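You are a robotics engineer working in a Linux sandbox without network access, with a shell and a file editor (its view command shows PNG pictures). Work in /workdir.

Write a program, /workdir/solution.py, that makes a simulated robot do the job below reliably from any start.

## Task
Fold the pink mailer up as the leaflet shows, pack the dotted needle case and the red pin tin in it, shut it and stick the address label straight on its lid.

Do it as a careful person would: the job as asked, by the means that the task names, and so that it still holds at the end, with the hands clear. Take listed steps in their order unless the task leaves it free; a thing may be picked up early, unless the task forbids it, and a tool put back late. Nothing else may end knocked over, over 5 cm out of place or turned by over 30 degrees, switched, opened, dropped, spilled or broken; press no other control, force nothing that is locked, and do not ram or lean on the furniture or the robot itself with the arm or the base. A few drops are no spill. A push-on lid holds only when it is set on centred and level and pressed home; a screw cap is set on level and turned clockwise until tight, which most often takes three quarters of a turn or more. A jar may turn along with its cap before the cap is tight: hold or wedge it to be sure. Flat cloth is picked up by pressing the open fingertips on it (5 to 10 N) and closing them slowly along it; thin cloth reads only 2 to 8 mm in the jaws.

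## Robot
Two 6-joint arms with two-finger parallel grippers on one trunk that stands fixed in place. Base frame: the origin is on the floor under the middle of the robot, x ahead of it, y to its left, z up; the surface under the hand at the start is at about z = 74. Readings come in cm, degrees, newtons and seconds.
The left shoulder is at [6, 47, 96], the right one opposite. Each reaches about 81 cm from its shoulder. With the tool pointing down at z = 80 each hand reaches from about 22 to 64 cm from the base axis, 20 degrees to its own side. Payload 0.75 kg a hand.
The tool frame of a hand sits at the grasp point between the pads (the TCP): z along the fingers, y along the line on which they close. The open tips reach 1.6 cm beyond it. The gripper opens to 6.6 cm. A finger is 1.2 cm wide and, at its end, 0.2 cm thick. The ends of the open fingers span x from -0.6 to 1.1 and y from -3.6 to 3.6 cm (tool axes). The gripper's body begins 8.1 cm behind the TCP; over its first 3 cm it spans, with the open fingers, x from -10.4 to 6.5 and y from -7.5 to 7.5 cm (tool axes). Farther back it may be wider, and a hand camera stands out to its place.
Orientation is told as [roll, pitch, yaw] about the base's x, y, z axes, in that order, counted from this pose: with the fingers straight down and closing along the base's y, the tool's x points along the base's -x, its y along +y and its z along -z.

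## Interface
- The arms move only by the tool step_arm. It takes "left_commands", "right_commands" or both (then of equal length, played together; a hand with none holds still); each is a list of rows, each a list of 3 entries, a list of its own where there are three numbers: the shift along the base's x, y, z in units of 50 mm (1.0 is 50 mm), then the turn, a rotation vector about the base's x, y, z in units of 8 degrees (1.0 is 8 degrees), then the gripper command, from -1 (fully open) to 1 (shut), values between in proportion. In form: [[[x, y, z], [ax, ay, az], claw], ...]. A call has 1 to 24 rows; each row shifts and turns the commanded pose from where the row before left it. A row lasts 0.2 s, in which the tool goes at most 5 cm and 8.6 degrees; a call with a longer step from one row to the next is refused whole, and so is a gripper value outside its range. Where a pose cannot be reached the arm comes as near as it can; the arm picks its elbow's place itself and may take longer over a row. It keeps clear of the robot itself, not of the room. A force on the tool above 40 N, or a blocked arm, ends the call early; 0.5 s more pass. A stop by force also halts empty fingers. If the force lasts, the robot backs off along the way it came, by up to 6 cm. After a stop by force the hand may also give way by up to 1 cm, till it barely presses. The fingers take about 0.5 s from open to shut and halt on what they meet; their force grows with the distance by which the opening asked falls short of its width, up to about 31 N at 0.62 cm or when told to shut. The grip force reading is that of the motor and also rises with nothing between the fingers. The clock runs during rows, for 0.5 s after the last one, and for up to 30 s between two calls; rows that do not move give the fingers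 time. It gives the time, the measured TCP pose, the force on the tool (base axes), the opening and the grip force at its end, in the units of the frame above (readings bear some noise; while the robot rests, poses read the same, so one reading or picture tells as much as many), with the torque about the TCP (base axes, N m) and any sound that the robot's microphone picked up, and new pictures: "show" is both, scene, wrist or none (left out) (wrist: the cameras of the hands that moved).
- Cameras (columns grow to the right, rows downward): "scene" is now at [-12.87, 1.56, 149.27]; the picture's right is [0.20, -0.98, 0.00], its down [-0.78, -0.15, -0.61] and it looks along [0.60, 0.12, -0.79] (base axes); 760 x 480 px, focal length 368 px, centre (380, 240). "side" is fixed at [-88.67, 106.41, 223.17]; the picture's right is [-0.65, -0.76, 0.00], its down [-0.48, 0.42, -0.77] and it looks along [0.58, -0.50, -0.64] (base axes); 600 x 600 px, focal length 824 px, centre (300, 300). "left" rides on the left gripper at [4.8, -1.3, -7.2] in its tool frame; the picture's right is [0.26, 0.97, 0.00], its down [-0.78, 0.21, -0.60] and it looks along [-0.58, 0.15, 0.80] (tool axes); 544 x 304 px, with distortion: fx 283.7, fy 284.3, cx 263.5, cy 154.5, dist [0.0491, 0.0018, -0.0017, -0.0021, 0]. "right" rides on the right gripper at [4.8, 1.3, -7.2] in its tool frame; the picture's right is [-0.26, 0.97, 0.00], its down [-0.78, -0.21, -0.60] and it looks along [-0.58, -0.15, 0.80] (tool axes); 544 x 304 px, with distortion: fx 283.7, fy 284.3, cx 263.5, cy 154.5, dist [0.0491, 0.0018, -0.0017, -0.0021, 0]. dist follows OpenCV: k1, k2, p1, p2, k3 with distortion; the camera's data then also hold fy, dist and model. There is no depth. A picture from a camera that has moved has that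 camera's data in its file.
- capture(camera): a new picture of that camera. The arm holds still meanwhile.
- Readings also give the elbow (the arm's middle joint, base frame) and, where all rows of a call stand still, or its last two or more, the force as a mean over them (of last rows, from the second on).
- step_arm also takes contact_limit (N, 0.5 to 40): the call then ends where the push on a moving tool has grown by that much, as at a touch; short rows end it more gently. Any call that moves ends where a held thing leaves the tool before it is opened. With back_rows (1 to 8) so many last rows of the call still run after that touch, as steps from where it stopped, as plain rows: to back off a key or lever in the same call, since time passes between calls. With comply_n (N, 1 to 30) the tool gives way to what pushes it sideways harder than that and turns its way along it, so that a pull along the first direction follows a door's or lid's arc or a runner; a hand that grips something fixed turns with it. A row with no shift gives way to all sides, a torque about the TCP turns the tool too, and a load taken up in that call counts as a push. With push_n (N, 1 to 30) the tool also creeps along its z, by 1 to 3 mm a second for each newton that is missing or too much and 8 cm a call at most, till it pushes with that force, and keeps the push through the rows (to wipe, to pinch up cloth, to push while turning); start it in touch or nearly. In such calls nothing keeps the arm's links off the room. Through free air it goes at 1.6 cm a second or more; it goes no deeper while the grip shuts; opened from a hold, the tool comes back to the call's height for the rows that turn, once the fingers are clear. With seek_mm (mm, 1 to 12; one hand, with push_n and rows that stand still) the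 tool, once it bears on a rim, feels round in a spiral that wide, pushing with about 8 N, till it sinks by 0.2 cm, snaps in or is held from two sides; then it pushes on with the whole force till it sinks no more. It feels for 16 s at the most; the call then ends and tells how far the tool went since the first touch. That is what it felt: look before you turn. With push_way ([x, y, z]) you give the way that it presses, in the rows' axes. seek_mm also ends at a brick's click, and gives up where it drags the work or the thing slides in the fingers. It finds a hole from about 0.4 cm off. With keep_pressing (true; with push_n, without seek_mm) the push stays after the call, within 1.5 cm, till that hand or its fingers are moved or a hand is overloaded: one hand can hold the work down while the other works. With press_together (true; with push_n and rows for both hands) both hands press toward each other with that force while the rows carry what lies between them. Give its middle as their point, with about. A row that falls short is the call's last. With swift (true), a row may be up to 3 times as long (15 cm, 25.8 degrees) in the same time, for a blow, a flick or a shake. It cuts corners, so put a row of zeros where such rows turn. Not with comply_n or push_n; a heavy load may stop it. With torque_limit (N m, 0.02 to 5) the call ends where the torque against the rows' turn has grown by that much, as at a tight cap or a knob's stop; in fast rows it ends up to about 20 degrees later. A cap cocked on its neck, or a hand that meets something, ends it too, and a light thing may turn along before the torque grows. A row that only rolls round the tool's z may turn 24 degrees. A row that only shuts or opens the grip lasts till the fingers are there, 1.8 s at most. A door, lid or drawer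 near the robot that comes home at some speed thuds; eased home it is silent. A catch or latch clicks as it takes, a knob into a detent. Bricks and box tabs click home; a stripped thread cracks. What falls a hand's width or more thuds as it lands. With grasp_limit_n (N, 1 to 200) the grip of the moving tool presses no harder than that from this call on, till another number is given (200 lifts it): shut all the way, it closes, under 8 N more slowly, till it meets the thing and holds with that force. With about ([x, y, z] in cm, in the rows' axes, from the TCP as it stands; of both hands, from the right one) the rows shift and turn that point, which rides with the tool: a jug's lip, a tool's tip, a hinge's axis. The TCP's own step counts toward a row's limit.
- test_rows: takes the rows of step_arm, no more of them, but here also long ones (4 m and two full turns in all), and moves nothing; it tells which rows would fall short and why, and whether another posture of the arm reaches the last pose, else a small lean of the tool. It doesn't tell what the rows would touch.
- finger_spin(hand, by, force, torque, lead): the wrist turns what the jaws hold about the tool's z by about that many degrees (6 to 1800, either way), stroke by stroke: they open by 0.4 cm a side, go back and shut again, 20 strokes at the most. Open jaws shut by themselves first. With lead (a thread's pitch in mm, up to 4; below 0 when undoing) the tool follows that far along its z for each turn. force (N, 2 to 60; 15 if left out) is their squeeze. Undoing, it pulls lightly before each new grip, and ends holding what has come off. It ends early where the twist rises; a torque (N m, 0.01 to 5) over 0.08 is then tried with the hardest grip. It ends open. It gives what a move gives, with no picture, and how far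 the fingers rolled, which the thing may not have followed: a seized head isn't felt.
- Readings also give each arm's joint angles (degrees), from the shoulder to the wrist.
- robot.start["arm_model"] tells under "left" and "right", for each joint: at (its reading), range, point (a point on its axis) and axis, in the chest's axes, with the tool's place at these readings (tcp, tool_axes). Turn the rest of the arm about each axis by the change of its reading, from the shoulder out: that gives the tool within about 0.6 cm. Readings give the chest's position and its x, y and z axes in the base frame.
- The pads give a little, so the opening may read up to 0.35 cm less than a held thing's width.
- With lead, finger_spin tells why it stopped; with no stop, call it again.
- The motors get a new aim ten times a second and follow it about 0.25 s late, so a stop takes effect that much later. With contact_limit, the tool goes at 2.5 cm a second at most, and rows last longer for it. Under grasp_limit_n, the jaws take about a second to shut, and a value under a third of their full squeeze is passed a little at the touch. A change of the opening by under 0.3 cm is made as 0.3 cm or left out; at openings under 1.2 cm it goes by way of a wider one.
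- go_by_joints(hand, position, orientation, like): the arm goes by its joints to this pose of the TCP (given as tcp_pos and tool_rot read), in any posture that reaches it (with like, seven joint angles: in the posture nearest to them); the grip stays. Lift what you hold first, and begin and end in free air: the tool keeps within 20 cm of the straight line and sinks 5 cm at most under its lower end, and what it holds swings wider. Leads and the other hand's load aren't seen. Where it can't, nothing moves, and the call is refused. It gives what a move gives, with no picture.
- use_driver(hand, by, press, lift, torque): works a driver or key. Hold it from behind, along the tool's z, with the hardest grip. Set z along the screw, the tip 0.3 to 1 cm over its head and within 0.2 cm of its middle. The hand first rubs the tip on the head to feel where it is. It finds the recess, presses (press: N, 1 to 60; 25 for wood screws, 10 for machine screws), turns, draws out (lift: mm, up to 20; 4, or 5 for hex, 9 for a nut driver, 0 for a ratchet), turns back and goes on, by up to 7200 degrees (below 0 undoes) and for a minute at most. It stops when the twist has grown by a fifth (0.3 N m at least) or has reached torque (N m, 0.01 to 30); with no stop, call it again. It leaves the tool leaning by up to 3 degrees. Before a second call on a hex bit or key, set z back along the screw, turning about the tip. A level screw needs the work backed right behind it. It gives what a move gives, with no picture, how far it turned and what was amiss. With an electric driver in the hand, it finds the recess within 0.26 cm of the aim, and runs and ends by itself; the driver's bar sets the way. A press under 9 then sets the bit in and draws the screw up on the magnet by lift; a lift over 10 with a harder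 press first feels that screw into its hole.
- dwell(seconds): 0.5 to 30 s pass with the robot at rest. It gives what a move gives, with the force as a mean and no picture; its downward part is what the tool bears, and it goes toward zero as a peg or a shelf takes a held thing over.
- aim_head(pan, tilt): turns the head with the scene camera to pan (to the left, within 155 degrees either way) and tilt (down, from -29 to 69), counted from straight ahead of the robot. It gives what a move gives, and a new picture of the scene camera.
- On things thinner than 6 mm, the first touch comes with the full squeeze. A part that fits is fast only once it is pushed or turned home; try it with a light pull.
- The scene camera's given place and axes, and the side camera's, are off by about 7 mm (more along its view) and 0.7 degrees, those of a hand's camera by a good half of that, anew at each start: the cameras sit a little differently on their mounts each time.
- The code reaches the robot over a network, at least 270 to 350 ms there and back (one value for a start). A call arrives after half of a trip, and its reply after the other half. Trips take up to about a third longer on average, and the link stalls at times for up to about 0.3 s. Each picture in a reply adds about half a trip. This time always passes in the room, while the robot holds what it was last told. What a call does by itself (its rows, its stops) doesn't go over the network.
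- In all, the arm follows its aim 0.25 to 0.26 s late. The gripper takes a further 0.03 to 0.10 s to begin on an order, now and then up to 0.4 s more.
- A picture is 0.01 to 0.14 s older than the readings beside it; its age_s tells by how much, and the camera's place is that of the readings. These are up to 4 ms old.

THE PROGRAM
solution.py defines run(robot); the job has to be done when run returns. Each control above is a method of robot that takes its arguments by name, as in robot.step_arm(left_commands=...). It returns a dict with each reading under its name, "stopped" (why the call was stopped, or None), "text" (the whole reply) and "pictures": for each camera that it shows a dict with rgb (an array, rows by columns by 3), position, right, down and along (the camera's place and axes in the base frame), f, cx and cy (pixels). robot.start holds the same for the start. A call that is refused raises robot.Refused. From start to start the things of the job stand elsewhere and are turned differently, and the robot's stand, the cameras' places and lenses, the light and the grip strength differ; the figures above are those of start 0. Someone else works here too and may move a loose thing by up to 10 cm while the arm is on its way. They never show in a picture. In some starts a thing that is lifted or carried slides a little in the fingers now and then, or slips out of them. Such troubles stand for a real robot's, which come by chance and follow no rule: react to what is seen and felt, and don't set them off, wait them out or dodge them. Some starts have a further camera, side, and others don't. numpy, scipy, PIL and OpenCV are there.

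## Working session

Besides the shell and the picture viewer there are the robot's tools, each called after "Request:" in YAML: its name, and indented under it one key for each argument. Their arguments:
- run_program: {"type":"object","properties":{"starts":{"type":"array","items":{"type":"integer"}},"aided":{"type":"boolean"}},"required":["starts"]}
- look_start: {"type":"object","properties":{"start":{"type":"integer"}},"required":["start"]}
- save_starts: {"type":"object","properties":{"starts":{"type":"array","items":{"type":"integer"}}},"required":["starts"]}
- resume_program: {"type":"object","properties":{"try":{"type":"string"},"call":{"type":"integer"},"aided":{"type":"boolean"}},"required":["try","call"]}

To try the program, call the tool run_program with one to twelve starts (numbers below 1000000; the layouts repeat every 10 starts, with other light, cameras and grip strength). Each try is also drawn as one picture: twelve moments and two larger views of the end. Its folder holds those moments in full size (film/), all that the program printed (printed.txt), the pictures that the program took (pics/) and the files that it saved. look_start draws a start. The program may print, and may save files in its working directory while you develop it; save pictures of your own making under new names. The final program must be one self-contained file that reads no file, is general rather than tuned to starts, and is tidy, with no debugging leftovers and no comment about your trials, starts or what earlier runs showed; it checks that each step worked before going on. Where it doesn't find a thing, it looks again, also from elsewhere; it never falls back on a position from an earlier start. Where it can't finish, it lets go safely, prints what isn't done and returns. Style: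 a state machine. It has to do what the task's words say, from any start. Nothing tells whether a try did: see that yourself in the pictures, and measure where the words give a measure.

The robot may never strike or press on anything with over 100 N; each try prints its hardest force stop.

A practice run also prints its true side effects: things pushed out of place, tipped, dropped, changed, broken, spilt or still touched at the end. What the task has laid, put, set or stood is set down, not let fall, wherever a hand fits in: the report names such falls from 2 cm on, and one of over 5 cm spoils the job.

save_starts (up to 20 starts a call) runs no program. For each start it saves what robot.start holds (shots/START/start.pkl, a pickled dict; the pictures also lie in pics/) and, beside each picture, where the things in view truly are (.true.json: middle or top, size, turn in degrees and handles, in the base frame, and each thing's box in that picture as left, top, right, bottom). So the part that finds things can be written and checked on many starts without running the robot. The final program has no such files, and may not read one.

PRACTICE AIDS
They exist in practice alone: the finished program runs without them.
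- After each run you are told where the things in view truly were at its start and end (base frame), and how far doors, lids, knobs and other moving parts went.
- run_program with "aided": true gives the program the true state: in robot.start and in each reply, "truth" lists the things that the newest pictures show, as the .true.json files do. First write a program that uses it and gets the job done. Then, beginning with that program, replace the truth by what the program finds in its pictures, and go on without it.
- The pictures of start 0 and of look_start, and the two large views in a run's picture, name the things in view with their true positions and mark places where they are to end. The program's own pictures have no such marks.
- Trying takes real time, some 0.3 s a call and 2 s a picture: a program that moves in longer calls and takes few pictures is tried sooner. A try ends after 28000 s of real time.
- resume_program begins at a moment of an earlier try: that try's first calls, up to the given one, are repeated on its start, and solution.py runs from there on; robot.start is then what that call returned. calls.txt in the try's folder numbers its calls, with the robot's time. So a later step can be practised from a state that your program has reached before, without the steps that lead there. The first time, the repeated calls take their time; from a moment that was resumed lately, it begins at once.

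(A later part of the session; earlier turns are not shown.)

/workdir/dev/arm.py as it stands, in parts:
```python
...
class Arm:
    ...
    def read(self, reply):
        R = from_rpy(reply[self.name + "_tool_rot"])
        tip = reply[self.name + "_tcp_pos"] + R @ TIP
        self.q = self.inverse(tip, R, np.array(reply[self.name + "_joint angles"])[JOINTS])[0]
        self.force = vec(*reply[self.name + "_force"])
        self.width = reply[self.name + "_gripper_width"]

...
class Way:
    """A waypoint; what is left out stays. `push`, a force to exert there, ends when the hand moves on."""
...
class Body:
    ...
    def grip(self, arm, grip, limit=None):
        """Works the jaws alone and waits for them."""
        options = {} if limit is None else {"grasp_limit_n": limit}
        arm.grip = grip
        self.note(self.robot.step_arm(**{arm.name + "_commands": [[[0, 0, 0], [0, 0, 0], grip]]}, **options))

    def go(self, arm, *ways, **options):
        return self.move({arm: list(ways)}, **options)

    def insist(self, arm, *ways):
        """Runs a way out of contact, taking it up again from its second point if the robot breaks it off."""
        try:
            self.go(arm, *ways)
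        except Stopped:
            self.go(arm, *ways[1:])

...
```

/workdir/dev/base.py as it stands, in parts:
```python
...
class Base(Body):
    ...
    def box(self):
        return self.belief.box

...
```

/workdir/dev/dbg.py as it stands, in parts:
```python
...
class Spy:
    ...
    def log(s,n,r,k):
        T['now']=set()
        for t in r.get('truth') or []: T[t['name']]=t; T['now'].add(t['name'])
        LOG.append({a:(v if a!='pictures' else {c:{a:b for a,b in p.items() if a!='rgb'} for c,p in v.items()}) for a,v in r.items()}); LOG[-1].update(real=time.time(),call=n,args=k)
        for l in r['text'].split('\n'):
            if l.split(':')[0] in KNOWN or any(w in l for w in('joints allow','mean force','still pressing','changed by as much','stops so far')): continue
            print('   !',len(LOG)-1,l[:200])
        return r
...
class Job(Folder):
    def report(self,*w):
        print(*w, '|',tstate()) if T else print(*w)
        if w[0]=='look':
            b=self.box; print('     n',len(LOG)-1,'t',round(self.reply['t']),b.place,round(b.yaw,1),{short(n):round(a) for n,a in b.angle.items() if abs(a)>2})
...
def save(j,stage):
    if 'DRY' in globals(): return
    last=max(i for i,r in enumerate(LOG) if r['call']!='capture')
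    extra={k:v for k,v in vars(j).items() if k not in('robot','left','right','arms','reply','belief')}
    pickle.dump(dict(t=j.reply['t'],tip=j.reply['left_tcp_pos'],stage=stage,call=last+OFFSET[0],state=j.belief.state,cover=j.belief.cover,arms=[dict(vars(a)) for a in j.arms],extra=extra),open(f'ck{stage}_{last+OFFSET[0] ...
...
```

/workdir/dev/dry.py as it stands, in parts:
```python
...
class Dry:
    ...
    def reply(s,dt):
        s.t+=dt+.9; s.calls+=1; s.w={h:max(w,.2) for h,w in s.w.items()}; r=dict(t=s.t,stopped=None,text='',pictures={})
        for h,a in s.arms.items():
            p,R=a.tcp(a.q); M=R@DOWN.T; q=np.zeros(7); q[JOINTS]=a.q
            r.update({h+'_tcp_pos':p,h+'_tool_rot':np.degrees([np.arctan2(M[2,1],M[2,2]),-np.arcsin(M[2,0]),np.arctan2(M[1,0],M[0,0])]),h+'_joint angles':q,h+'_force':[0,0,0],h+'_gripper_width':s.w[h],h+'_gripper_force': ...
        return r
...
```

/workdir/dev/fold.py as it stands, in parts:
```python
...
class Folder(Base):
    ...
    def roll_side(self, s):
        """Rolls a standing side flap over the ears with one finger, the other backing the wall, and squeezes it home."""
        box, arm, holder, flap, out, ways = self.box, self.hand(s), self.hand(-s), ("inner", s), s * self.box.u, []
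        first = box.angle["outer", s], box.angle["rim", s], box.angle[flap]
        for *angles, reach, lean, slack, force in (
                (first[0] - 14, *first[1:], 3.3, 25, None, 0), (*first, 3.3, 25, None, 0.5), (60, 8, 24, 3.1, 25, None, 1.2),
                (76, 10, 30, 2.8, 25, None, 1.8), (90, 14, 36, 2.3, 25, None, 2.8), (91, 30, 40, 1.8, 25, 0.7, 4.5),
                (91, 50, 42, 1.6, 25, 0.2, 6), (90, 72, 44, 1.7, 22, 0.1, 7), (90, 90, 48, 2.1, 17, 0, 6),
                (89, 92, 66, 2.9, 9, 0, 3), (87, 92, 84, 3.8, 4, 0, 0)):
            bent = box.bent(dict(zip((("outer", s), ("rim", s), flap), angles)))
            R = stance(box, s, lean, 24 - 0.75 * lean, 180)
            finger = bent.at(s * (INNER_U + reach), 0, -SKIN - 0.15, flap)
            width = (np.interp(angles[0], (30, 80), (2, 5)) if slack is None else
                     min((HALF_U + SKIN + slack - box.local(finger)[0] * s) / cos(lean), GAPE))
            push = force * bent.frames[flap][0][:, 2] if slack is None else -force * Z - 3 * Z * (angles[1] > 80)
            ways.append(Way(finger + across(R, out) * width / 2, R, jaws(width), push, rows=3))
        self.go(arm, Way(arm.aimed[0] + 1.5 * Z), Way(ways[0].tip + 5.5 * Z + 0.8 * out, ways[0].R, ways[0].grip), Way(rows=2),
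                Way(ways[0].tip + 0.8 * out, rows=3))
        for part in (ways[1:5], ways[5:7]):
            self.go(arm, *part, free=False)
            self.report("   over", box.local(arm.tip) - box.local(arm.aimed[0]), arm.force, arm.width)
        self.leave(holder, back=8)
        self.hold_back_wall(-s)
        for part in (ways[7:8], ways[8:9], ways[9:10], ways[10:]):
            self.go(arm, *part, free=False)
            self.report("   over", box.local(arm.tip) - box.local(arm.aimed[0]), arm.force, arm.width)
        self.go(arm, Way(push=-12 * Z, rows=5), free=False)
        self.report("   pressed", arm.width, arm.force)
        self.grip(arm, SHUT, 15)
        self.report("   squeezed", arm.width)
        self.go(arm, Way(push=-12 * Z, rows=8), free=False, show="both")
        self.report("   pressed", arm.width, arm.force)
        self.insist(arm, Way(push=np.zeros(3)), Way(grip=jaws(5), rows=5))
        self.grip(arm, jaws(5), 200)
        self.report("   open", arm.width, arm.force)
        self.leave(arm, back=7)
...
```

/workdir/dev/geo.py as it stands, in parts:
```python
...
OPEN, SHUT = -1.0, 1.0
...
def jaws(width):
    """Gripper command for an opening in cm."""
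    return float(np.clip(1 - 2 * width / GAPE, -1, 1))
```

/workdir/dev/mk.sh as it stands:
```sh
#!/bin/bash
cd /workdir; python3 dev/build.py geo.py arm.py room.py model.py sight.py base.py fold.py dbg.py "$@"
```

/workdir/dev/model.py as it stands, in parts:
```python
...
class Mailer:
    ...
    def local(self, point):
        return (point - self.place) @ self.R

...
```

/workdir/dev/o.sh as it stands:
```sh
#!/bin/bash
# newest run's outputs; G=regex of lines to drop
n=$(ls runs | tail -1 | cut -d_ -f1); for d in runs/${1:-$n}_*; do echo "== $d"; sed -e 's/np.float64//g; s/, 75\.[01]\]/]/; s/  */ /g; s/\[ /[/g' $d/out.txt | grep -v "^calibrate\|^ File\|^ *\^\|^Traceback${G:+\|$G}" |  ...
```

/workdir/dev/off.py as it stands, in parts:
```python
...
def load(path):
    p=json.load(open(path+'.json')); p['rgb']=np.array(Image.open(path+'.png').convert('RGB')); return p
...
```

```bash
cd /workdir; ls runs | tail -10; ls runs/040_start6 runs/040_start6/pics runs/040_start6/film; G="xxx" dev/o.sh 040; cat runs/040_start6/printed.txt | tail -60; cat dev/mont.py dev/lg.py dev/e25.py
```

```text
032_start6
032_start7
033_start6
034_start6
035_start6
036_start6
037_start6
038_start6
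039_start6
040_start6
runs/040_start6:
calls.txt
film
film.png
log.pkl
out.txt
pics
printed.txt
solution.py

runs/040_start6/film:
00_338s.png
01_338s.png
02_357s.png
03_357s.png
04_357s.png
05_376s.png
06_376s.png
07_386s.png
08_386s.png
09_386s.png
10_401s.png
11_401s.png

runs/040_start6/pics:
132_left.json
132_left.png
132_right.json
132_right.png
155_left.json
155_left.png
155_scene.json
155_scene.png
161_left.json
161_left.png
161_right.json
161_right.png
== runs/040_start6
model restored 6 95 341.6 341.6
## stage 6
 press [0. 0. -13.2] [-3.3 -1.8 18.9] | M[34.8, -1.5]-91/0 BW=77 FW=87 LBE=86 LFE=83 LIW=17 RBE=84 RFE=83
 raise [0.14 0.03 0.06] [-0.3 1.6 -2.7] | M[34.8, -1.5]-91/0 BW=77 FW=87 LBE=86 LFE=83 LIW=33 LOW=14 LWT=10 RBE=84 RFE=83
 raise [0.14 -0.18 -0.34] [-1.4 2.3 1.7] | M[34.8, -1.5]-91/0 BW=77 FW=86 LIW=31 LOW=87 LWT=9 RBE=84 RFE=83
 over [0.06 -0.27 -0.35] [-3.3 4.5 2.1] 5.03 | M[34.8, -1.5]-91/0 BW=77 FW=85 LBE=90 LFE=90 LIW=38 LOW=90 LWT=15 RBE=84 RFE=83
 over [-0.04 -0.23 -0.42] [-0.9 0.7 4.7] 2.85 | M[34.8, -1.5]-91/0 BW=77 FW=85 LBE=92 LFE=90 LIW=52 LOW=90 LWT=48 RBE=84 RFE=83
 wall ear 0.2 | M[34.9, -1.6]-91/0 LBE=91 LFE=89 LIW=50 LOW=90 LWT=53 RBE=83 RFE=83
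 wall held [0.03 -0.05 -0.19] [-1. -0.6 6.6] | M[34.8, -1.6]-91/0 LBE=89 LFE=89 LIW=49 LOW=89 LWT=54 RBE=83 RFE=83
 over [-0.2 -0.33 -0.58] [-1.6 2.2 5.9] 2.7 | M[34.8, -1.6]-91/0 LBE=89 LFE=88 LIW=61 LOW=83 LWT=68 RBE=83 RFE=83
 ! 15 stopped in row 3 (left hand): the held thing left the tool; the commanded pose is now the measured one
 over [-0.39 -0.51 -0.98] [-0.6 -1. 3. ] 2.42 | M[34.8, -1.6]-91/0 LBE=89 LFE=89 LIW=81 LOW=88 LWT=78 RBE=83 RFE=83
 over [-0.28 -0.52 -0.76] [-1.2 1.1 1.9] 2.15 | M[34.8, -1.6]-91/0 LBE=89 LFE=89 LIW=83 LOW=89 LWT=83 RBE=82 RFE=83
 over [0.13 -0.36 0.24] [-6.1 8.2 15.5] 1.5 | M[34.9, -1.5]-92/0 LBE=89 LFE=89 LIW=93 LOW=89 LWT=77 RBE=82 RFE=83
 pressed 1.48 [-0.2 -1.5 21.1] | M[34.9, -1.5]-92/0 LBE=89 LFE=89 LIW=94 LOW=89 LWT=77 RBE=82 RFE=83
 squeezed 1.48 | M[34.9, -1.5]-92/0 LBE=89 LFE=89 LIW=94 LOW=89 LWT=76 RBE=82 RFE=83
 pressed 1.45 [-0.5 0.1 20.2] | M[34.9, -1.5]-92/0 LBE=89 LFE=89 LIW=95 LOW=89 LWT=76 RBE=82 RFE=83
 open 5.05 [-0.3 2.7 -0.7] | M[35.0, -1.5]-93/1 LBE=89 LFE=89 LIW=78 LOW=86 LWT=66 RBE=81 RFE=83
 left | M[34.9, -1.3]-93/0 LFE=83 LIW=55 LOW=51 LWT=44 RBE=80 RFE=83
look 0.77 | M[34.9, -1.3]-93/0 LFE=83 LIW=55 LOW=51 LWT=44 RBE=80 RFE=83 RIW=16
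 n 27 t 400 [35.07 -1.45 75.16] -92.7 {'front': 87, 'back': 85, 'lid': -2, 'Ri': 17, 'Rfe': 83, 'Rbe': 84, 'Lo': 100, 'Lr': 108, 'Li': 93, 'Lfe': 90, 'Lbe': 90}
EXC Failed('side') [('main', 1340), ('<lambda>', 1338), ('side', 1336), ('need', 1304)]
real 92
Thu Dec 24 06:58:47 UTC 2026
import sys,glob,os
from PIL import Image, ImageDraw
# usage: mont.py cols gamma [crop=l,t,r,b] [scale=s] files...
cols=int(sys.argv[1]); g=float(sys.argv[2]); crop=None; sc=1; fs=[]
for a in sys.argv[3:]:
    if a.startswith('crop='): crop=tuple(map(int,a[5:].split(',')))
    elif a.startswith('scale='): sc=float(a[6:])
    else: fs.append((a,crop,sc))
ims=[]
for f,crop,sc in fs:
    im=Image.open(f).convert('RGB')
    if crop: im=im.crop(crop)
    if 'left' in f or 'right' in f: im=im.rotate(180)
    im=im.resize((int(im.width*sc),int(im.height*sc)),Image.LANCZOS).point(lambda v:int(255*(v/255)**g))
    ImageDraw.Draw(im).text((2,2),f.replace('runs/','').replace('pics/','').replace('.png',''),fill='yellow'); ims.append(im)
w=max(i.width for i in ims);h=max(i.height for i in ims)
W=Image.new('RGB',(w*cols,h*((len(ims)+cols-1)//cols)))
for i,im in enumerate(ims): W.paste(im,(w*(i%cols),h*(i//cols)))
W.save('tmp/a.png'); print(W.size)
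import pickle,sys,numpy as np
np.set_printoptions(precision=2,suppress=True,linewidth=220)
L=pickle.load(open(f'/workdir/runs/{sys.argv[1]}/log.pkl','rb'))
a,b=map(int,sys.argv[2].split(':')); hs=[h for h in('left','right') if len(sys.argv)<4 or h[0] in sys.argv[3]]
for i,r in list(enumerate(L))[a:b]:
    if 't' not in r or 'left_tcp_pos' not in r: print(i,r['call']); continue
    print(i,round(r['t'],1),*[f"{h[0]}{np.array(r[h+'_tcp_pos'])}F{np.array(r[h+'_force']).round().astype(int)}w{r[h+'_gripper_width']}/{r[h+'_gripper_force']}" for h in hs],r['stopped'] or '')
def main(robot,n=None):
    j=Job(robot); stage=restore(j)
    s=-1; arm,holder=j.hand(s),j.hand(-s)
    for k,ear in enumerate([('back ear',s),('front ear',s)]):
        ways=j.ear_ways(ear,134 if k==0 else 124)
        j.approach({arm:(ways[0].tip,ways[0].R),**({} if k else {holder:j.hold_base(s)})},{arm:SHUT,holder:SHUT},8)
        if not k: j.press(holder)
        j.go(arm,*ways[1:],free=False); j.report('in')
        back=[Way(w.tip,w.R) for w in ways[-2::-1] if w.angle>45]
        fwd=[w for w in ways if w.angle>55]
        for dw in ((3,8,25) if k==0 else (0,0,0,0)):
            j.go(arm,*back,Way(rows=2)); j.report(' out')
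            j.go(arm,*fwd,free=False); j.report('in')
            if dw: j.note(robot.dwell(seconds=dw)); j.report('dwelt',dw)
        j.go(arm,*back,Way(rows=2)); j.report(' out')
        j.note(robot.dwell(seconds=10)); j.report(' later')
        j.go(arm,Way(back[-1].tip-7*back[-1].R[:,2]))
        j.belief.expect({ear:(70,10)})
```

```bash
cd /workdir; python3 dev/mont.py 2 0.7 scale=1.4 runs/040_start6/pics/155_left.png runs/038_start6/pics/*_left.png; ls runs/038_start6/pics; ls runs/040_start6/film; ls start0/pics; python3 - <<'E'
import pickle
L=pickle.load(open('/workdir/runs/040_start6/log.pkl','rb'))
r=L[-8]
for t in r['truth']: print(t)
print(r['text'])
E
```

```text
(1522, 1700)
077_left.json
077_left.png
077_right.json
077_right.png
090_left.json
090_left.png
090_right.json
090_right.png
104_left.json
104_left.png
104_right.json
104_right.png
117_left.json
117_left.png
117_right.json
117_right.png
130_left.json
130_left.png
130_right.json
130_right.png
150_left.json
150_left.png
150_scene.json
150_scene.png
155_left.json
155_left.png
155_right.json
155_right.png
00_338s.png
01_338s.png
02_357s.png
03_357s.png
04_357s.png
05_376s.png
06_376s.png
07_386s.png
08_386s.png
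09_386s.png
10_401s.png
11_401s.png
000_left.json
000_left.png
000_right.json
000_right.png
000_scene.json
000_scene.png
000_side.json
000_side.png
{'name': 'pink mailer', 'centre': [34.9, -1.5, 75.0], 'size': [16.6, 10.3, 0.3], 'yaw': -92.0, 'tilt': 0, 'foot_top_z': [74.9, 75.2]}
{'name': 'dotted needle case', 'centre': [46.8, 23.9, 75.7], 'size': [8.0, 5.2, 1.6], 'yaw': -99.0, 'tilt': 0, 'foot_top_z': [74.9, 76.5]}
{'name': 'pink mailer inside', 'top': [35.3, -1.5, 75.2], 'size': [12.2, 7.6], 'yaw': -92.0}
{'name': 'red pin tin', 'centre': [28.8, 21.7, 75.7], 'size': [5.0, 5.0, 1.6], 'yaw': -96.0, 'tilt': 0, 'foot_top_z': [74.9, 76.5]}
{'name': 'address label', 'centre': [36.5, -32.8, 82.4], 'size': [6.0, 7.5, 0.0], 'yaw': -91.0, 'tilt': 0, 'foot_top_z': [82.4, 82.5]}
{'name': 'pink mailer left inner wall', 'centre': [35.2, 5.7, 78.1], 'handles': [[35.1, 5.4, 76.2]], 'moves': 'turns', 'axis': [1.0, -0.04, 0.0], 'pivot': [35.2, 6.2, 80.7], 'now': 94.1, 'shut_open': [90.0, 0.0]}
{'name': 'pink mailer left outer wall', 'centre': [35.2, 6.8, 77.8], 'moves': 'turns', 'axis': [1.0, -0.04, 0.0], 'pivot': [35.2, 6.8, 75.0], 'now': 89.0, 'shut_open': [90.0, 0.0]}
{'name': 'pink mailer left wall top', 'centre': [35.2, 6.5, 80.6], 'moves': 'turns', 'axis': [1.0, -0.04, 0.0], 'pivot': [35.2, 6.9, 80.5], 'now': 76.4, 'shut_open': [90.0, 0.0]}
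{'name': 'pink mailer left front ear', 'centre': [32.1, 6.6, 77.8], 'handles': [[33.8, 6.6, 77.6]], 'moves': 'turns', 'axis': [0.08, 0.0, -1.0], 'pivot': [29.8, 6.7, 77.8], 'now': 89.3, 'shut_open': [90.0, 0.0]}
{'name': 'pink mailer right back ear', 'centre': [37.5, -10.0, 77.6], 'handles': [[35.8, -10.1, 77.2]], 'moves': 'turns', 'axis': [0.0, 0.0, -1.0], 'pivot': [39.7, -9.7, 77.9], 'now': 81.6, 'shut_open': [90.0, 0.0]}
{'name': 'pink mailer left back ear', 'centre': [38.1, 6.4, 77.6], 'handles': [[36.4, 6.4, 77.2]], 'moves': 'turns', 'axis': [0.0, 0.0, 1.0], 'pivot': [40.3, 6.3, 77.8], 'now': 89.4, 'shut_open': [90.0, 0.0]}
{'name': 'pink mailer right front ear', 'centre': [31.4, -9.7, 77.8], 'handles': [[33.1, -9.9, 77.6]], 'moves': 'turns', 'axis': [-0.08, 0.0, 1.0], 'pivot': [29.2, -9.3, 77.8], 'now': 83.0, 'shut_open': [90.0, 0.0]}
{'name': 'pink mailer right outer wall', 'centre': [34.5, -12.6, 75.0], 'moves': 'turns', 'axis': [-1.0, 0.04, 0.0], 'pivot': [34.6, -9.9, 75.0], 'now': 0.1, 'shut_open': [90.0, 0.0]}
{'name': 'pink mailer right wall top', 'centre': [34.3, -15.7, 75.0], 'moves': 'turns', 'axis': [-1.0, 0.04, 0.0], 'pivot': [34.3, -15.4, 75.0], 'now': 0.1, 'shut_open': [90.0, 0.0]}
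{'name': 'pink mailer right lid wing', 'centre': [39.5, -10.9, 85.6], 'handles': [[39.4, -12.7, 86.6]], 'moves': 'turns', 'axis': [0.03, 0.0, -1.0], 'pivot': [39.6, -8.9, 85.4], 'now': 0.6, 'shut_open': [90.0, 0.0]}
{'name': 'black project board', 'centre': [36.7, -3.8, 74.4], 'size': [72.0, 37.0, 0.9], 'yaw': -91.0, 'tilt': 0, 'foot_top_z': [74.0, 74.9]}
t: 383.1
left_tcp_pos: [34.4, 5.99, 78.72]
left_tool_rot: [-2.5, -22.7, -3.0]
left_force: [-0.5, 0.3, 21.4]
left_mean force: [-0.55, -0.68, 20.74]
left_wrist_torque: [-0.3, -0.05, 0.06]
left_gripper_width: 1.48
left_gripper_force: 13.7
left_joint angles: [62.4, 35.6, 0.0, 95.7, -29.8, 38.4, 80.9]
left_elbow: [16.3, 27.2, 116.89]
right_tcp_pos: [36.01, -10.62, 78.96]
right_tool_rot: [1.7, 26.3, -172.8]
right_force: [0.8, 0.9, -0.2]
right_mean force: [0.18, 0.42, 0.05]
right_wrist_torque: [-0.1, 0.03, 0.01]
right_gripper_width: 0.2
right_gripper_force: 27.8
right_joint angles: [59.5, 31.6, 0.0, 104.4, -39.6, 35.2, -96.3]
right_elbow: [16.62, -29.12, 118.41]
left joints allow a turn about the tool's z of: [250.0, -90.0]
chest position: [-0.03, -0.01, 96.01]
chest axes: [[1.0, 0.0, 0.0002], [0.0, 1.0, 0.0], [-0.0002, 0.0, 1.0]]
head pan, tilt: [-0.1, 52.0]
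```

View /workdir/tmp/a.png

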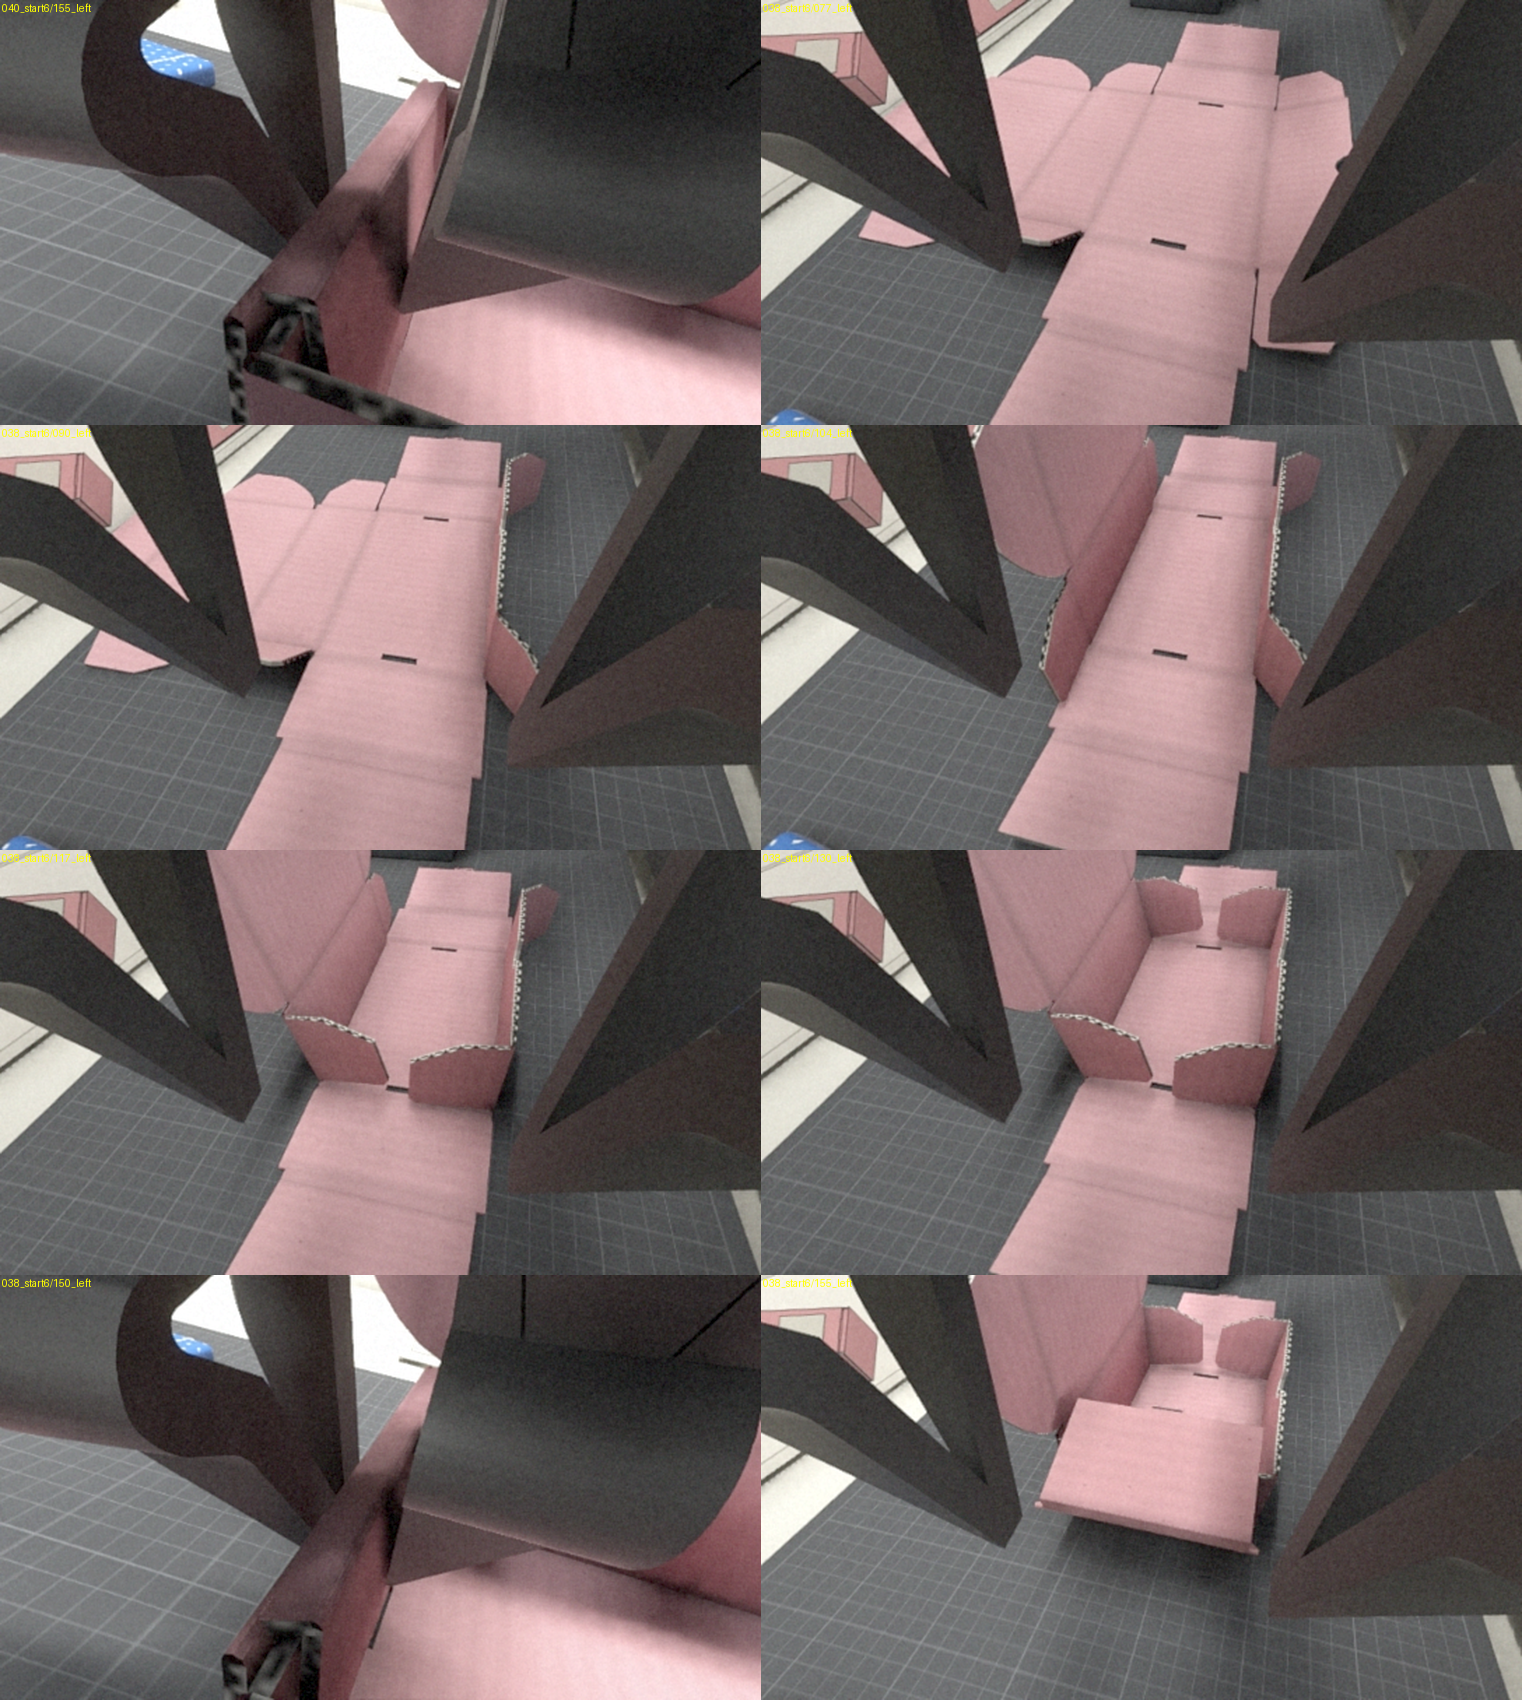

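View /workdir/runs/040_start6/film.png

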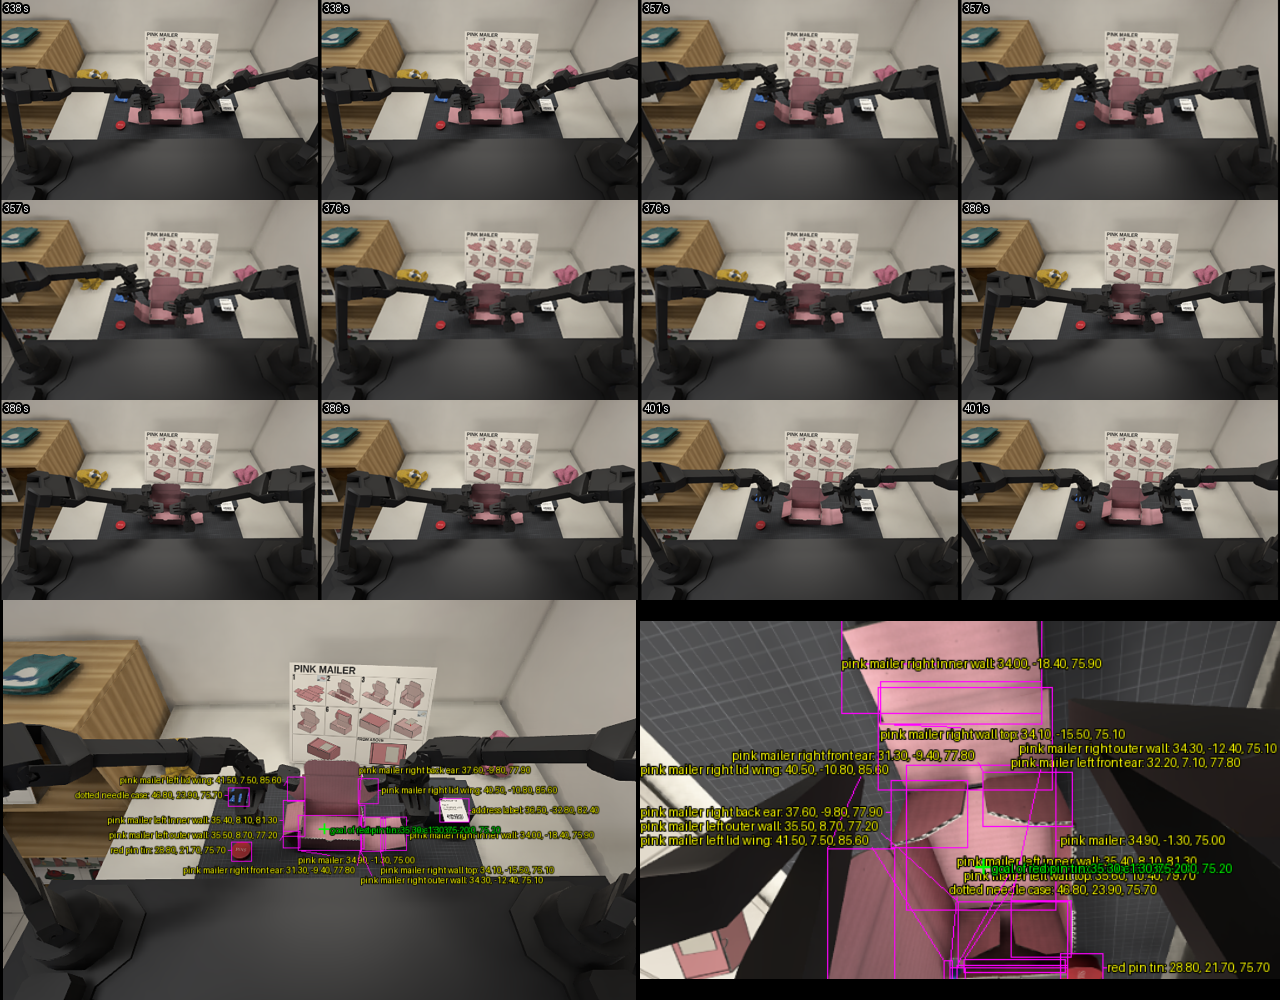

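```bash
cd /workdir; python3 - <<'E'
from PIL import Image
import numpy as np
def c(f,box,s,g=0.6):
    im=Image.open(f).convert('RGB').rotate(180).crop(box); im=im.resize((im.width*s,im.height*s),Image.BICUBIC).point(lambda v:int(255*(v/255)**g)); return im
a=c('runs/040_start6/pics/155_left.png',(150,130,340,304),4)
b=c('runs/038_start6/pics/150_left.png',(150,130,340,304),4)
d=c('runs/038_start6/pics/155_left.png',(190,30,380,204),4)
e=c('runs/038_start6/pics/155_right.png',(150,0,340,174),4)
W=Image.new('RGB',(a.width*2,a.height*2))
for i,im in enumerate((a,b,d,e)): W.paste(im,((i%2)*a.width,(i//2)*a.height))
W.save('tmp/a.png')
E
cat dev/off.py; G="xxx" dev/o.sh 038 | tail -22
```

```text
# offline helpers
import sys,pickle,json,glob,time; sys.path.insert(0,'/workdir/dev')
for _f in 'geo arm model sight'.split(): exec(open(f'/workdir/dev/{_f}.py').read())
from PIL import Image
np.set_printoptions(precision=2,suppress=True,linewidth=200)
def load(path):
    p=json.load(open(path+'.json')); p['rgb']=np.array(Image.open(path+'.png').convert('RGB')); return p
def overlay(view,box,g=0.7):
    im=(255*(view.rgb/255)**g).astype(np.uint8).copy(); _,_,px,n=view.outline(box); ok=view.steps(px,n,(-2,-1,0,1,2)).max(1)>.15 if len(px) else []
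    for p,o in zip(px,ok): cv2.circle(im,tuple(np.int32(p*8)),8,(0,255,0) if o else (0,0,255),-1,cv2.LINE_AA,3)
    if view.arm:
        for y in (-3.3,3.3):
            for x in (-.5,.5): cv2.circle(im,tuple(np.int32(view.project(view.tip+view.tool@vec(x,y,0))*8)),16,(255,255,0),-1,cv2.LINE_AA,3)
        im=im[::-1,::-1].copy()
    else:
        c=np.int32(view.project(box.place)); x0=int(np.clip(c[0]-136,0,760-272)); y0=int(np.clip(c[1]-90,0,480-152)); im=cv2.resize(im[y0:y0+152,x0:x0+272],(544,304))
    return im
def sheet(ims,cols=2,f='/workdir/tmp/a.png'):
    ims=list(ims)+[0*ims[0]]*(-len(ims)%cols); Image.fromarray(np.vstack([np.hstack(ims[i:i+cols]) for i in range(0,len(ims),cols)])).save(f)
def truth(s):
    T={}
    for f in glob.glob(f'/workdir/shots/{s}/pics/*.true.json'):
        for t in json.load(open(f))['things']: T[t['name']]=t
    return T
 n 43 t 342 [35.07 -1.74 75.16] -90.8 {'front': 88, 'back': 78, 'lid': -2, 'Ri': 17, 'Rfe': 83, 'Rbe': 84, 'Li': 19, 'Lfe': 83, 'Lbe': 86}
## stage 6
 press [0. 0. -11.1] [-3.6 -3.3 19.4] | M[34.8, -1.5]-91/0 BW=77 FW=87 LBE=86 LFE=83 LIW=17 RBE=84 RFE=83
 raise [0.04 -0.02 0.01] [0.8 1.8 -1.1] | M[34.8, -1.5]-91/0 BW=77 FW=87 LBE=86 LFE=83 LIW=33 LOW=13 LWT=10 RBE=84 RFE=83
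 raise [0.16 -0.12 -0.26] [-2.7 2.9 1.8] | M[34.8, -1.5]-91/0 BW=77 FW=86 LIW=33 LOW=86 LWT=9 RBE=84 RFE=83
 over [-0.3 -0.09 -0.48] [-1.9 3.9 1. ] 5.0 | M[34.8, -1.5]-91/0 BW=77 FW=85 LBE=90 LFE=90 LIW=38 LOW=90 LWT=14 RBE=84 RFE=83
 over [-0.32 -0.04 -0.57] [-1.5 3.1 3.6] 5.1 | M[34.8, -1.5]-91/0 BW=77 FW=85 LBE=91 LFE=90 LIW=57 LOW=90 LWT=42 RBE=84 RFE=83
 wall ear 0.2 | M[34.9, -1.6]-91/0 LBE=90 LFE=90 LIW=57 LOW=90 LWT=43 RBE=83 RFE=83
 wall held [0.05 -0.16 -0.09] [-0.6 1. 8.4] | M[34.9, -1.6]-92/0 LBE=90 LFE=90 LIW=56 LOW=90 LWT=43 RBE=82 RFE=83
 over [-0.25 0.02 -0.34] [-1.1 1.5 2.2] 3.6 | M[34.9, -1.6]-92/0 LBE=89 LFE=89 LIW=71 LOW=85 LWT=65 RBE=82 RFE=83
 over [0.04 0.14 -0.17] [-1. 1.5 2.7] 1.2 | M[34.9, -1.6]-92/0 LBE=90 LFE=90 LIW=112 LOW=90 LWT=64 RBE=82 RFE=83
 squeezed 0.9 | M[34.9, -1.6]-92/0 LBE=90 LFE=90 LIW=116 LOW=90 LWT=64 RBE=82 RFE=83
 pressed 0.9 [2.1 -2.4 9.4] | M[34.9, -1.6]-92/0 LBE=90 LFE=90 LIW=116 LOW=90 LWT=64 RBE=82 RFE=83
 squeezed 0.88 | M[34.9, -1.6]-92/0 LBE=90 LFE=90 LIW=115 LOW=90 LWT=64 RBE=82 RFE=83
 pressed 0.88 [3. -3.9 16.1] | M[34.9, -1.6]-92/0 LBE=90 LFE=90 LIW=115 LOW=90 LWT=64 RBE=82 RFE=83
 open 5.0 [0.9 -2.6 -2. ] | M[34.9, -1.6]-92/0 LBE=89 LFE=89 LIW=98 LOW=87 LWT=51 RBE=82 RFE=83
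 left | M[34.8, -1.6]-91/0 LFE=83 LIW=68 LOW=52 LWT=36 RBE=82 RFE=83
look 0.79 | M[34.9, -1.6]-91/0 LBE=86 LFE=83 LIW=68 LOW=52 LWT=36 RFE=83 RIW=16
 n 66 t 396 [35.09 -1.78 75.15] -91.0 {'front': 87, 'back': 85, 'lid': -3, 'Ri': 17, 'Rfe': 83, 'Rbe': 83, 'Lo': 101, 'Lr': 106, 'Li': 94, 'Lfe': 90, 'Lbe': 90}
EXC Failed('side') [('main', 1333), ('<lambda>', 1331), ('side', 1329), ('need', 1297)]
real 343
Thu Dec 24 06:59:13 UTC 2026
```

View /workdir/tmp/a.png

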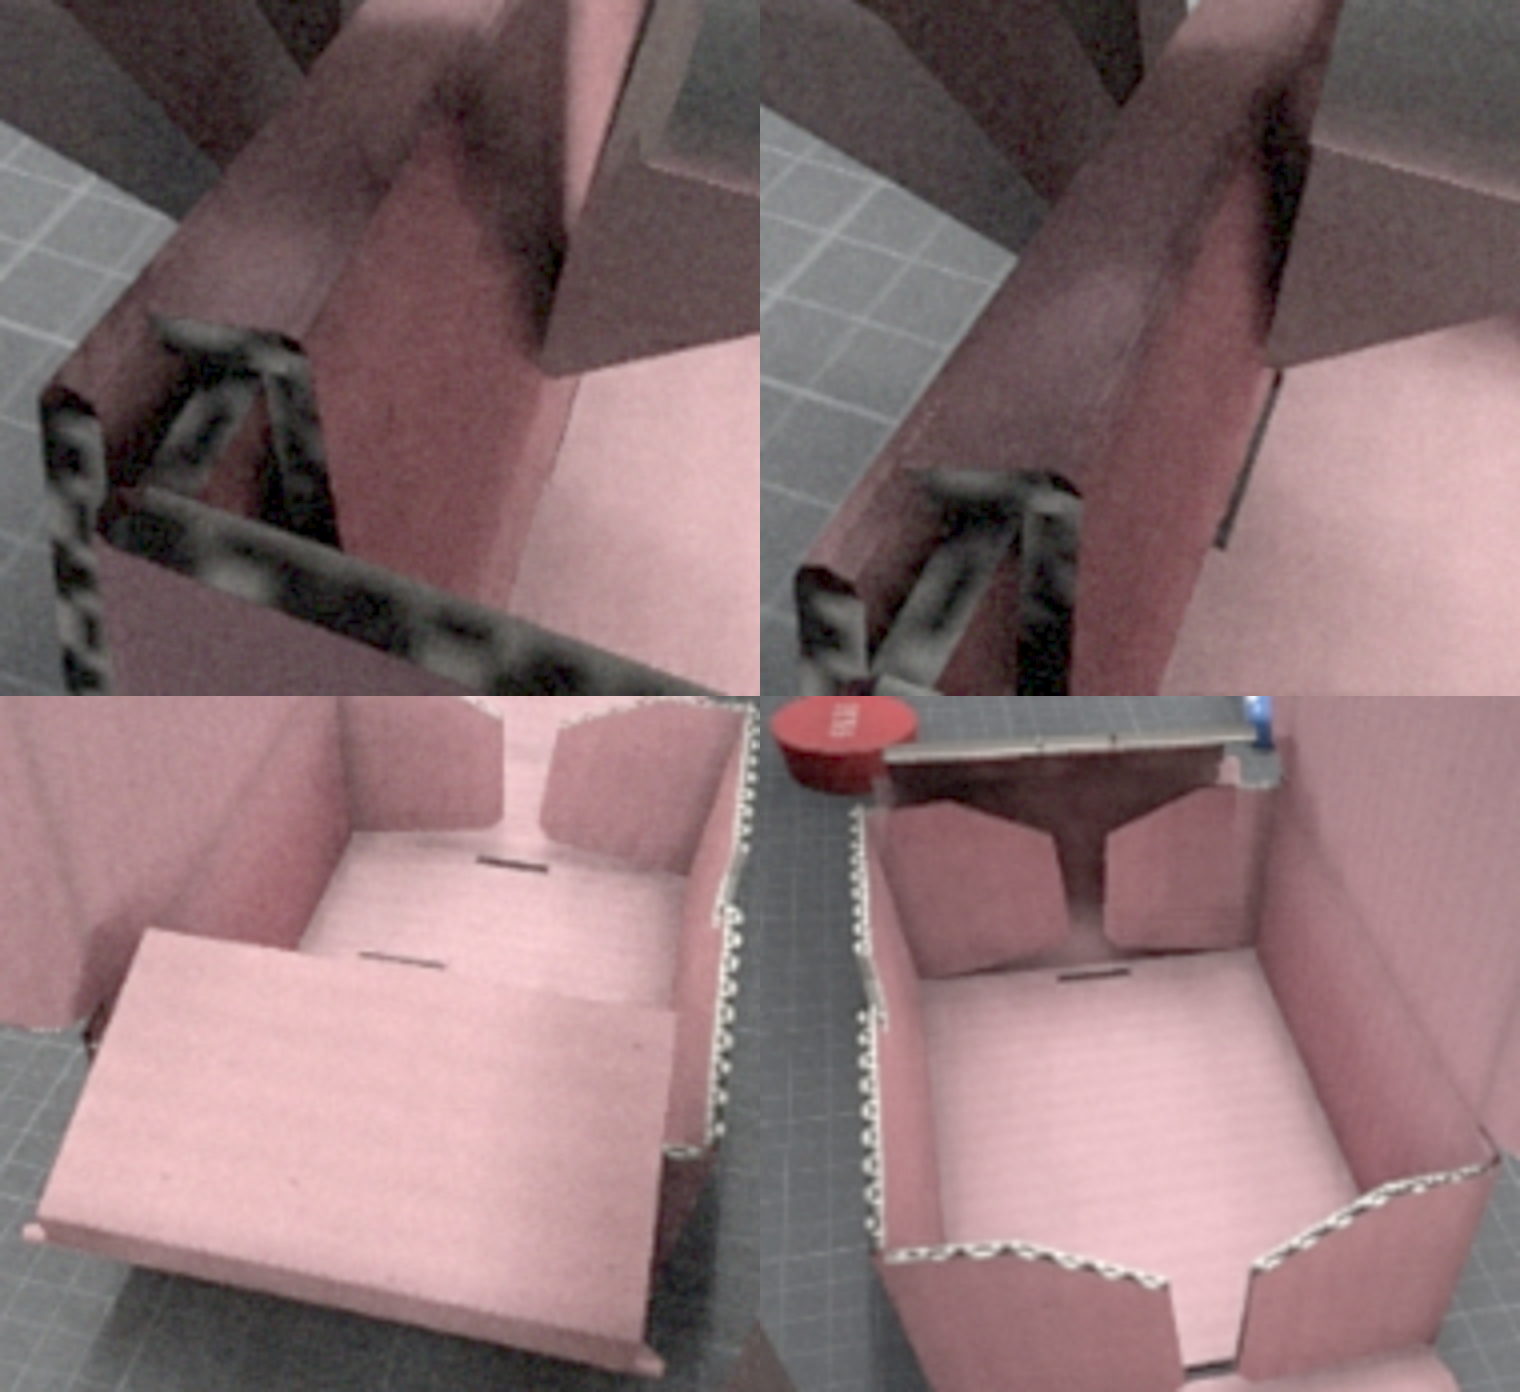

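```bash
cd /workdir; awk '/def roll_side/,/^ARM_MODEL/' runs/038_start6/solution.py | cut -c1-220 | head -50
```

```text
    def roll_side(self, s):
        """Rolls a standing side flap over the ears with one finger, the other backing the wall, and squeezes it home."""
        box, arm, holder, flap, out, ways = self.box, self.hand(s), self.hand(-s), ("inner", s), s * self.box.u, []
        first = box.angle["outer", s], box.angle["rim", s] + box.angle[flap]
        for outer, elbow, lean, slack, force in (
                (first[0] - 14, first[1], 25, None, 0), (first[0], first[1], 25, None, 0.5), (60, 32, 25, None, 1.2),
                (76, 40, 25, None, 1.8), (90, 50, 25, None, 2.4), (92, 70, 25, 1.4, 3), (92, 90, 25, 0.5, 3.5),
                (91, 110, 22, 0.1, 3), (90, 130, 17, 0, 2), (89, 155, 9, 0, 1), (87, 174, 4, 0, 0)):
            bent, R = self.side_shape(box, s, outer, elbow), stance(box, s, lean, 24 - 0.75 * lean, 180)
            finger = bent.at(s * (INNER_U + 3.3), 0, -SKIN - 0.15, flap)
            width = np.interp(outer, (30, 80), (2, 5)) if slack is None else min((HALF_U + SKIN + slack - box.local(finger)[0] * s) / cos(lean), GAPE)
            ways.append(Way(finger + across(R, out) * width / 2, R, jaws(width), force * bent.frames[flap][0][:, 2], rows=3))
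        self.go(arm, Way(arm.aimed[0] + 1.5 * Z), Way(ways[0].tip + 5.5 * Z + 0.8 * out, ways[0].R, ways[0].grip), Way(rows=2),
                Way(ways[0].tip + 0.8 * out, rows=3))
        for part in (ways[1:5], ways[5:7]):
            self.go(arm, *part, free=False)
            self.report("   over", box.local(arm.tip) - box.local(arm.aimed[0]), arm.force, arm.width)
        self.leave(holder, back=8)
        self.hold_back_wall(-s)
        for part in (ways[7:9], ways[9:]):
            self.go(arm, *part, free=False, grasp_limit_n=12)
            self.report("   over", box.local(arm.tip) - box.local(arm.aimed[0]), arm.force, arm.width)
        self.grip(arm, SHUT, 12)
        self.report("   squeezed", arm.width)
        self.go(arm, Way(push=-6 * Z, rows=4), free=False)
        self.report("   pressed", arm.width, arm.force)
        self.grip(arm, SHUT, 25)
        self.report("   squeezed", arm.width)
        self.go(arm, Way(push=-12 * Z, rows=8), free=False, show="both")
        self.report("   pressed", arm.width, arm.force)
        self.insist(arm, Way(push=np.zeros(3)), Way(grip=jaws(5), rows=5))
        self.report("   open", arm.width, arm.force)
        self.leave(arm, back=7)
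        self.report("   left")
        self.insist(holder, Way(push=np.zeros(3)), Way(grip=jaws(2.6), rows=4))
        self.leave(holder, back=6)

ARM_MODEL={'left': {'at': [42.39, 14.3, 0.0, 82.33, 0.0, 84.36, 42.16], 'range': [[-175.0, 175.0], [-104.0, 70.0], [0.0, 0.0], [2.0, 178.0], [-175.0, 175.0], [-105.0, 126.0], [-175.0, 175.0]], 'point': [[6.0, 47.0, -4.8]
```

```bash
cd /workdir; python3 - <<'E'
import re
s=open('dev/fold.py').read()
s=s.replace("""(91, 50, 42, 1.6, 25, 0.2, 6), (90, 72, 44, 1.7, 22, 0.1, 7), (90, 90, 48, 2.1, 17, 0, 6),
                (89, 92, 66, 2.9, 9, 0, 3), (87, 92, 84, 3.8, 4, 0, 0)):""","""(91, 50, 42, 1.6, 25, 0.2, 6), (90, 64, 52, 2.0, 22, 0.1, 5), (90, 66, 72, 2.5, 17, 0, 2),
                (89, 64, 92, 3.0, 9, 0, 0), (88, 62, 112, 3.2, 3, 0, 0)):""")
s=s.replace("-force * Z - 3 * Z * (angles[1] > 80)","-force * Z")
a=s.index("        self.go(arm, Way(push=-12 * Z, rows=5), free=False)\n"); b=s.index("        self.insist(arm, Way(push=np.zeros(3)), Way(grip=jaws(5), rows=5))")
s=s[:a]+'''        self.grip(arm, SHUT, 14)
        self.report("   squeezed", arm.width)
        for limit, force in ((7, 8), (7, 15), (5, 15), (3, 15), (10, 15)):
            self.go(arm, Way(rows=3), Way(push=-force * Z, rows=5), Way(rows=3), free=False, grasp_limit_n=limit)
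            self.report("   pressed", limit, box.local(arm.tip), arm.width, arm.force, self.reply[arm.name + "_gripper_force"])
        self.go(arm, Way(rows=1), free=False, show="wrist")
'''+s[b:]
open('dev/fold.py','w').write(s)
E
dev/mk.sh e24.py runs/038_start6/ck6_95.pkl
```

```text
(no output)
```

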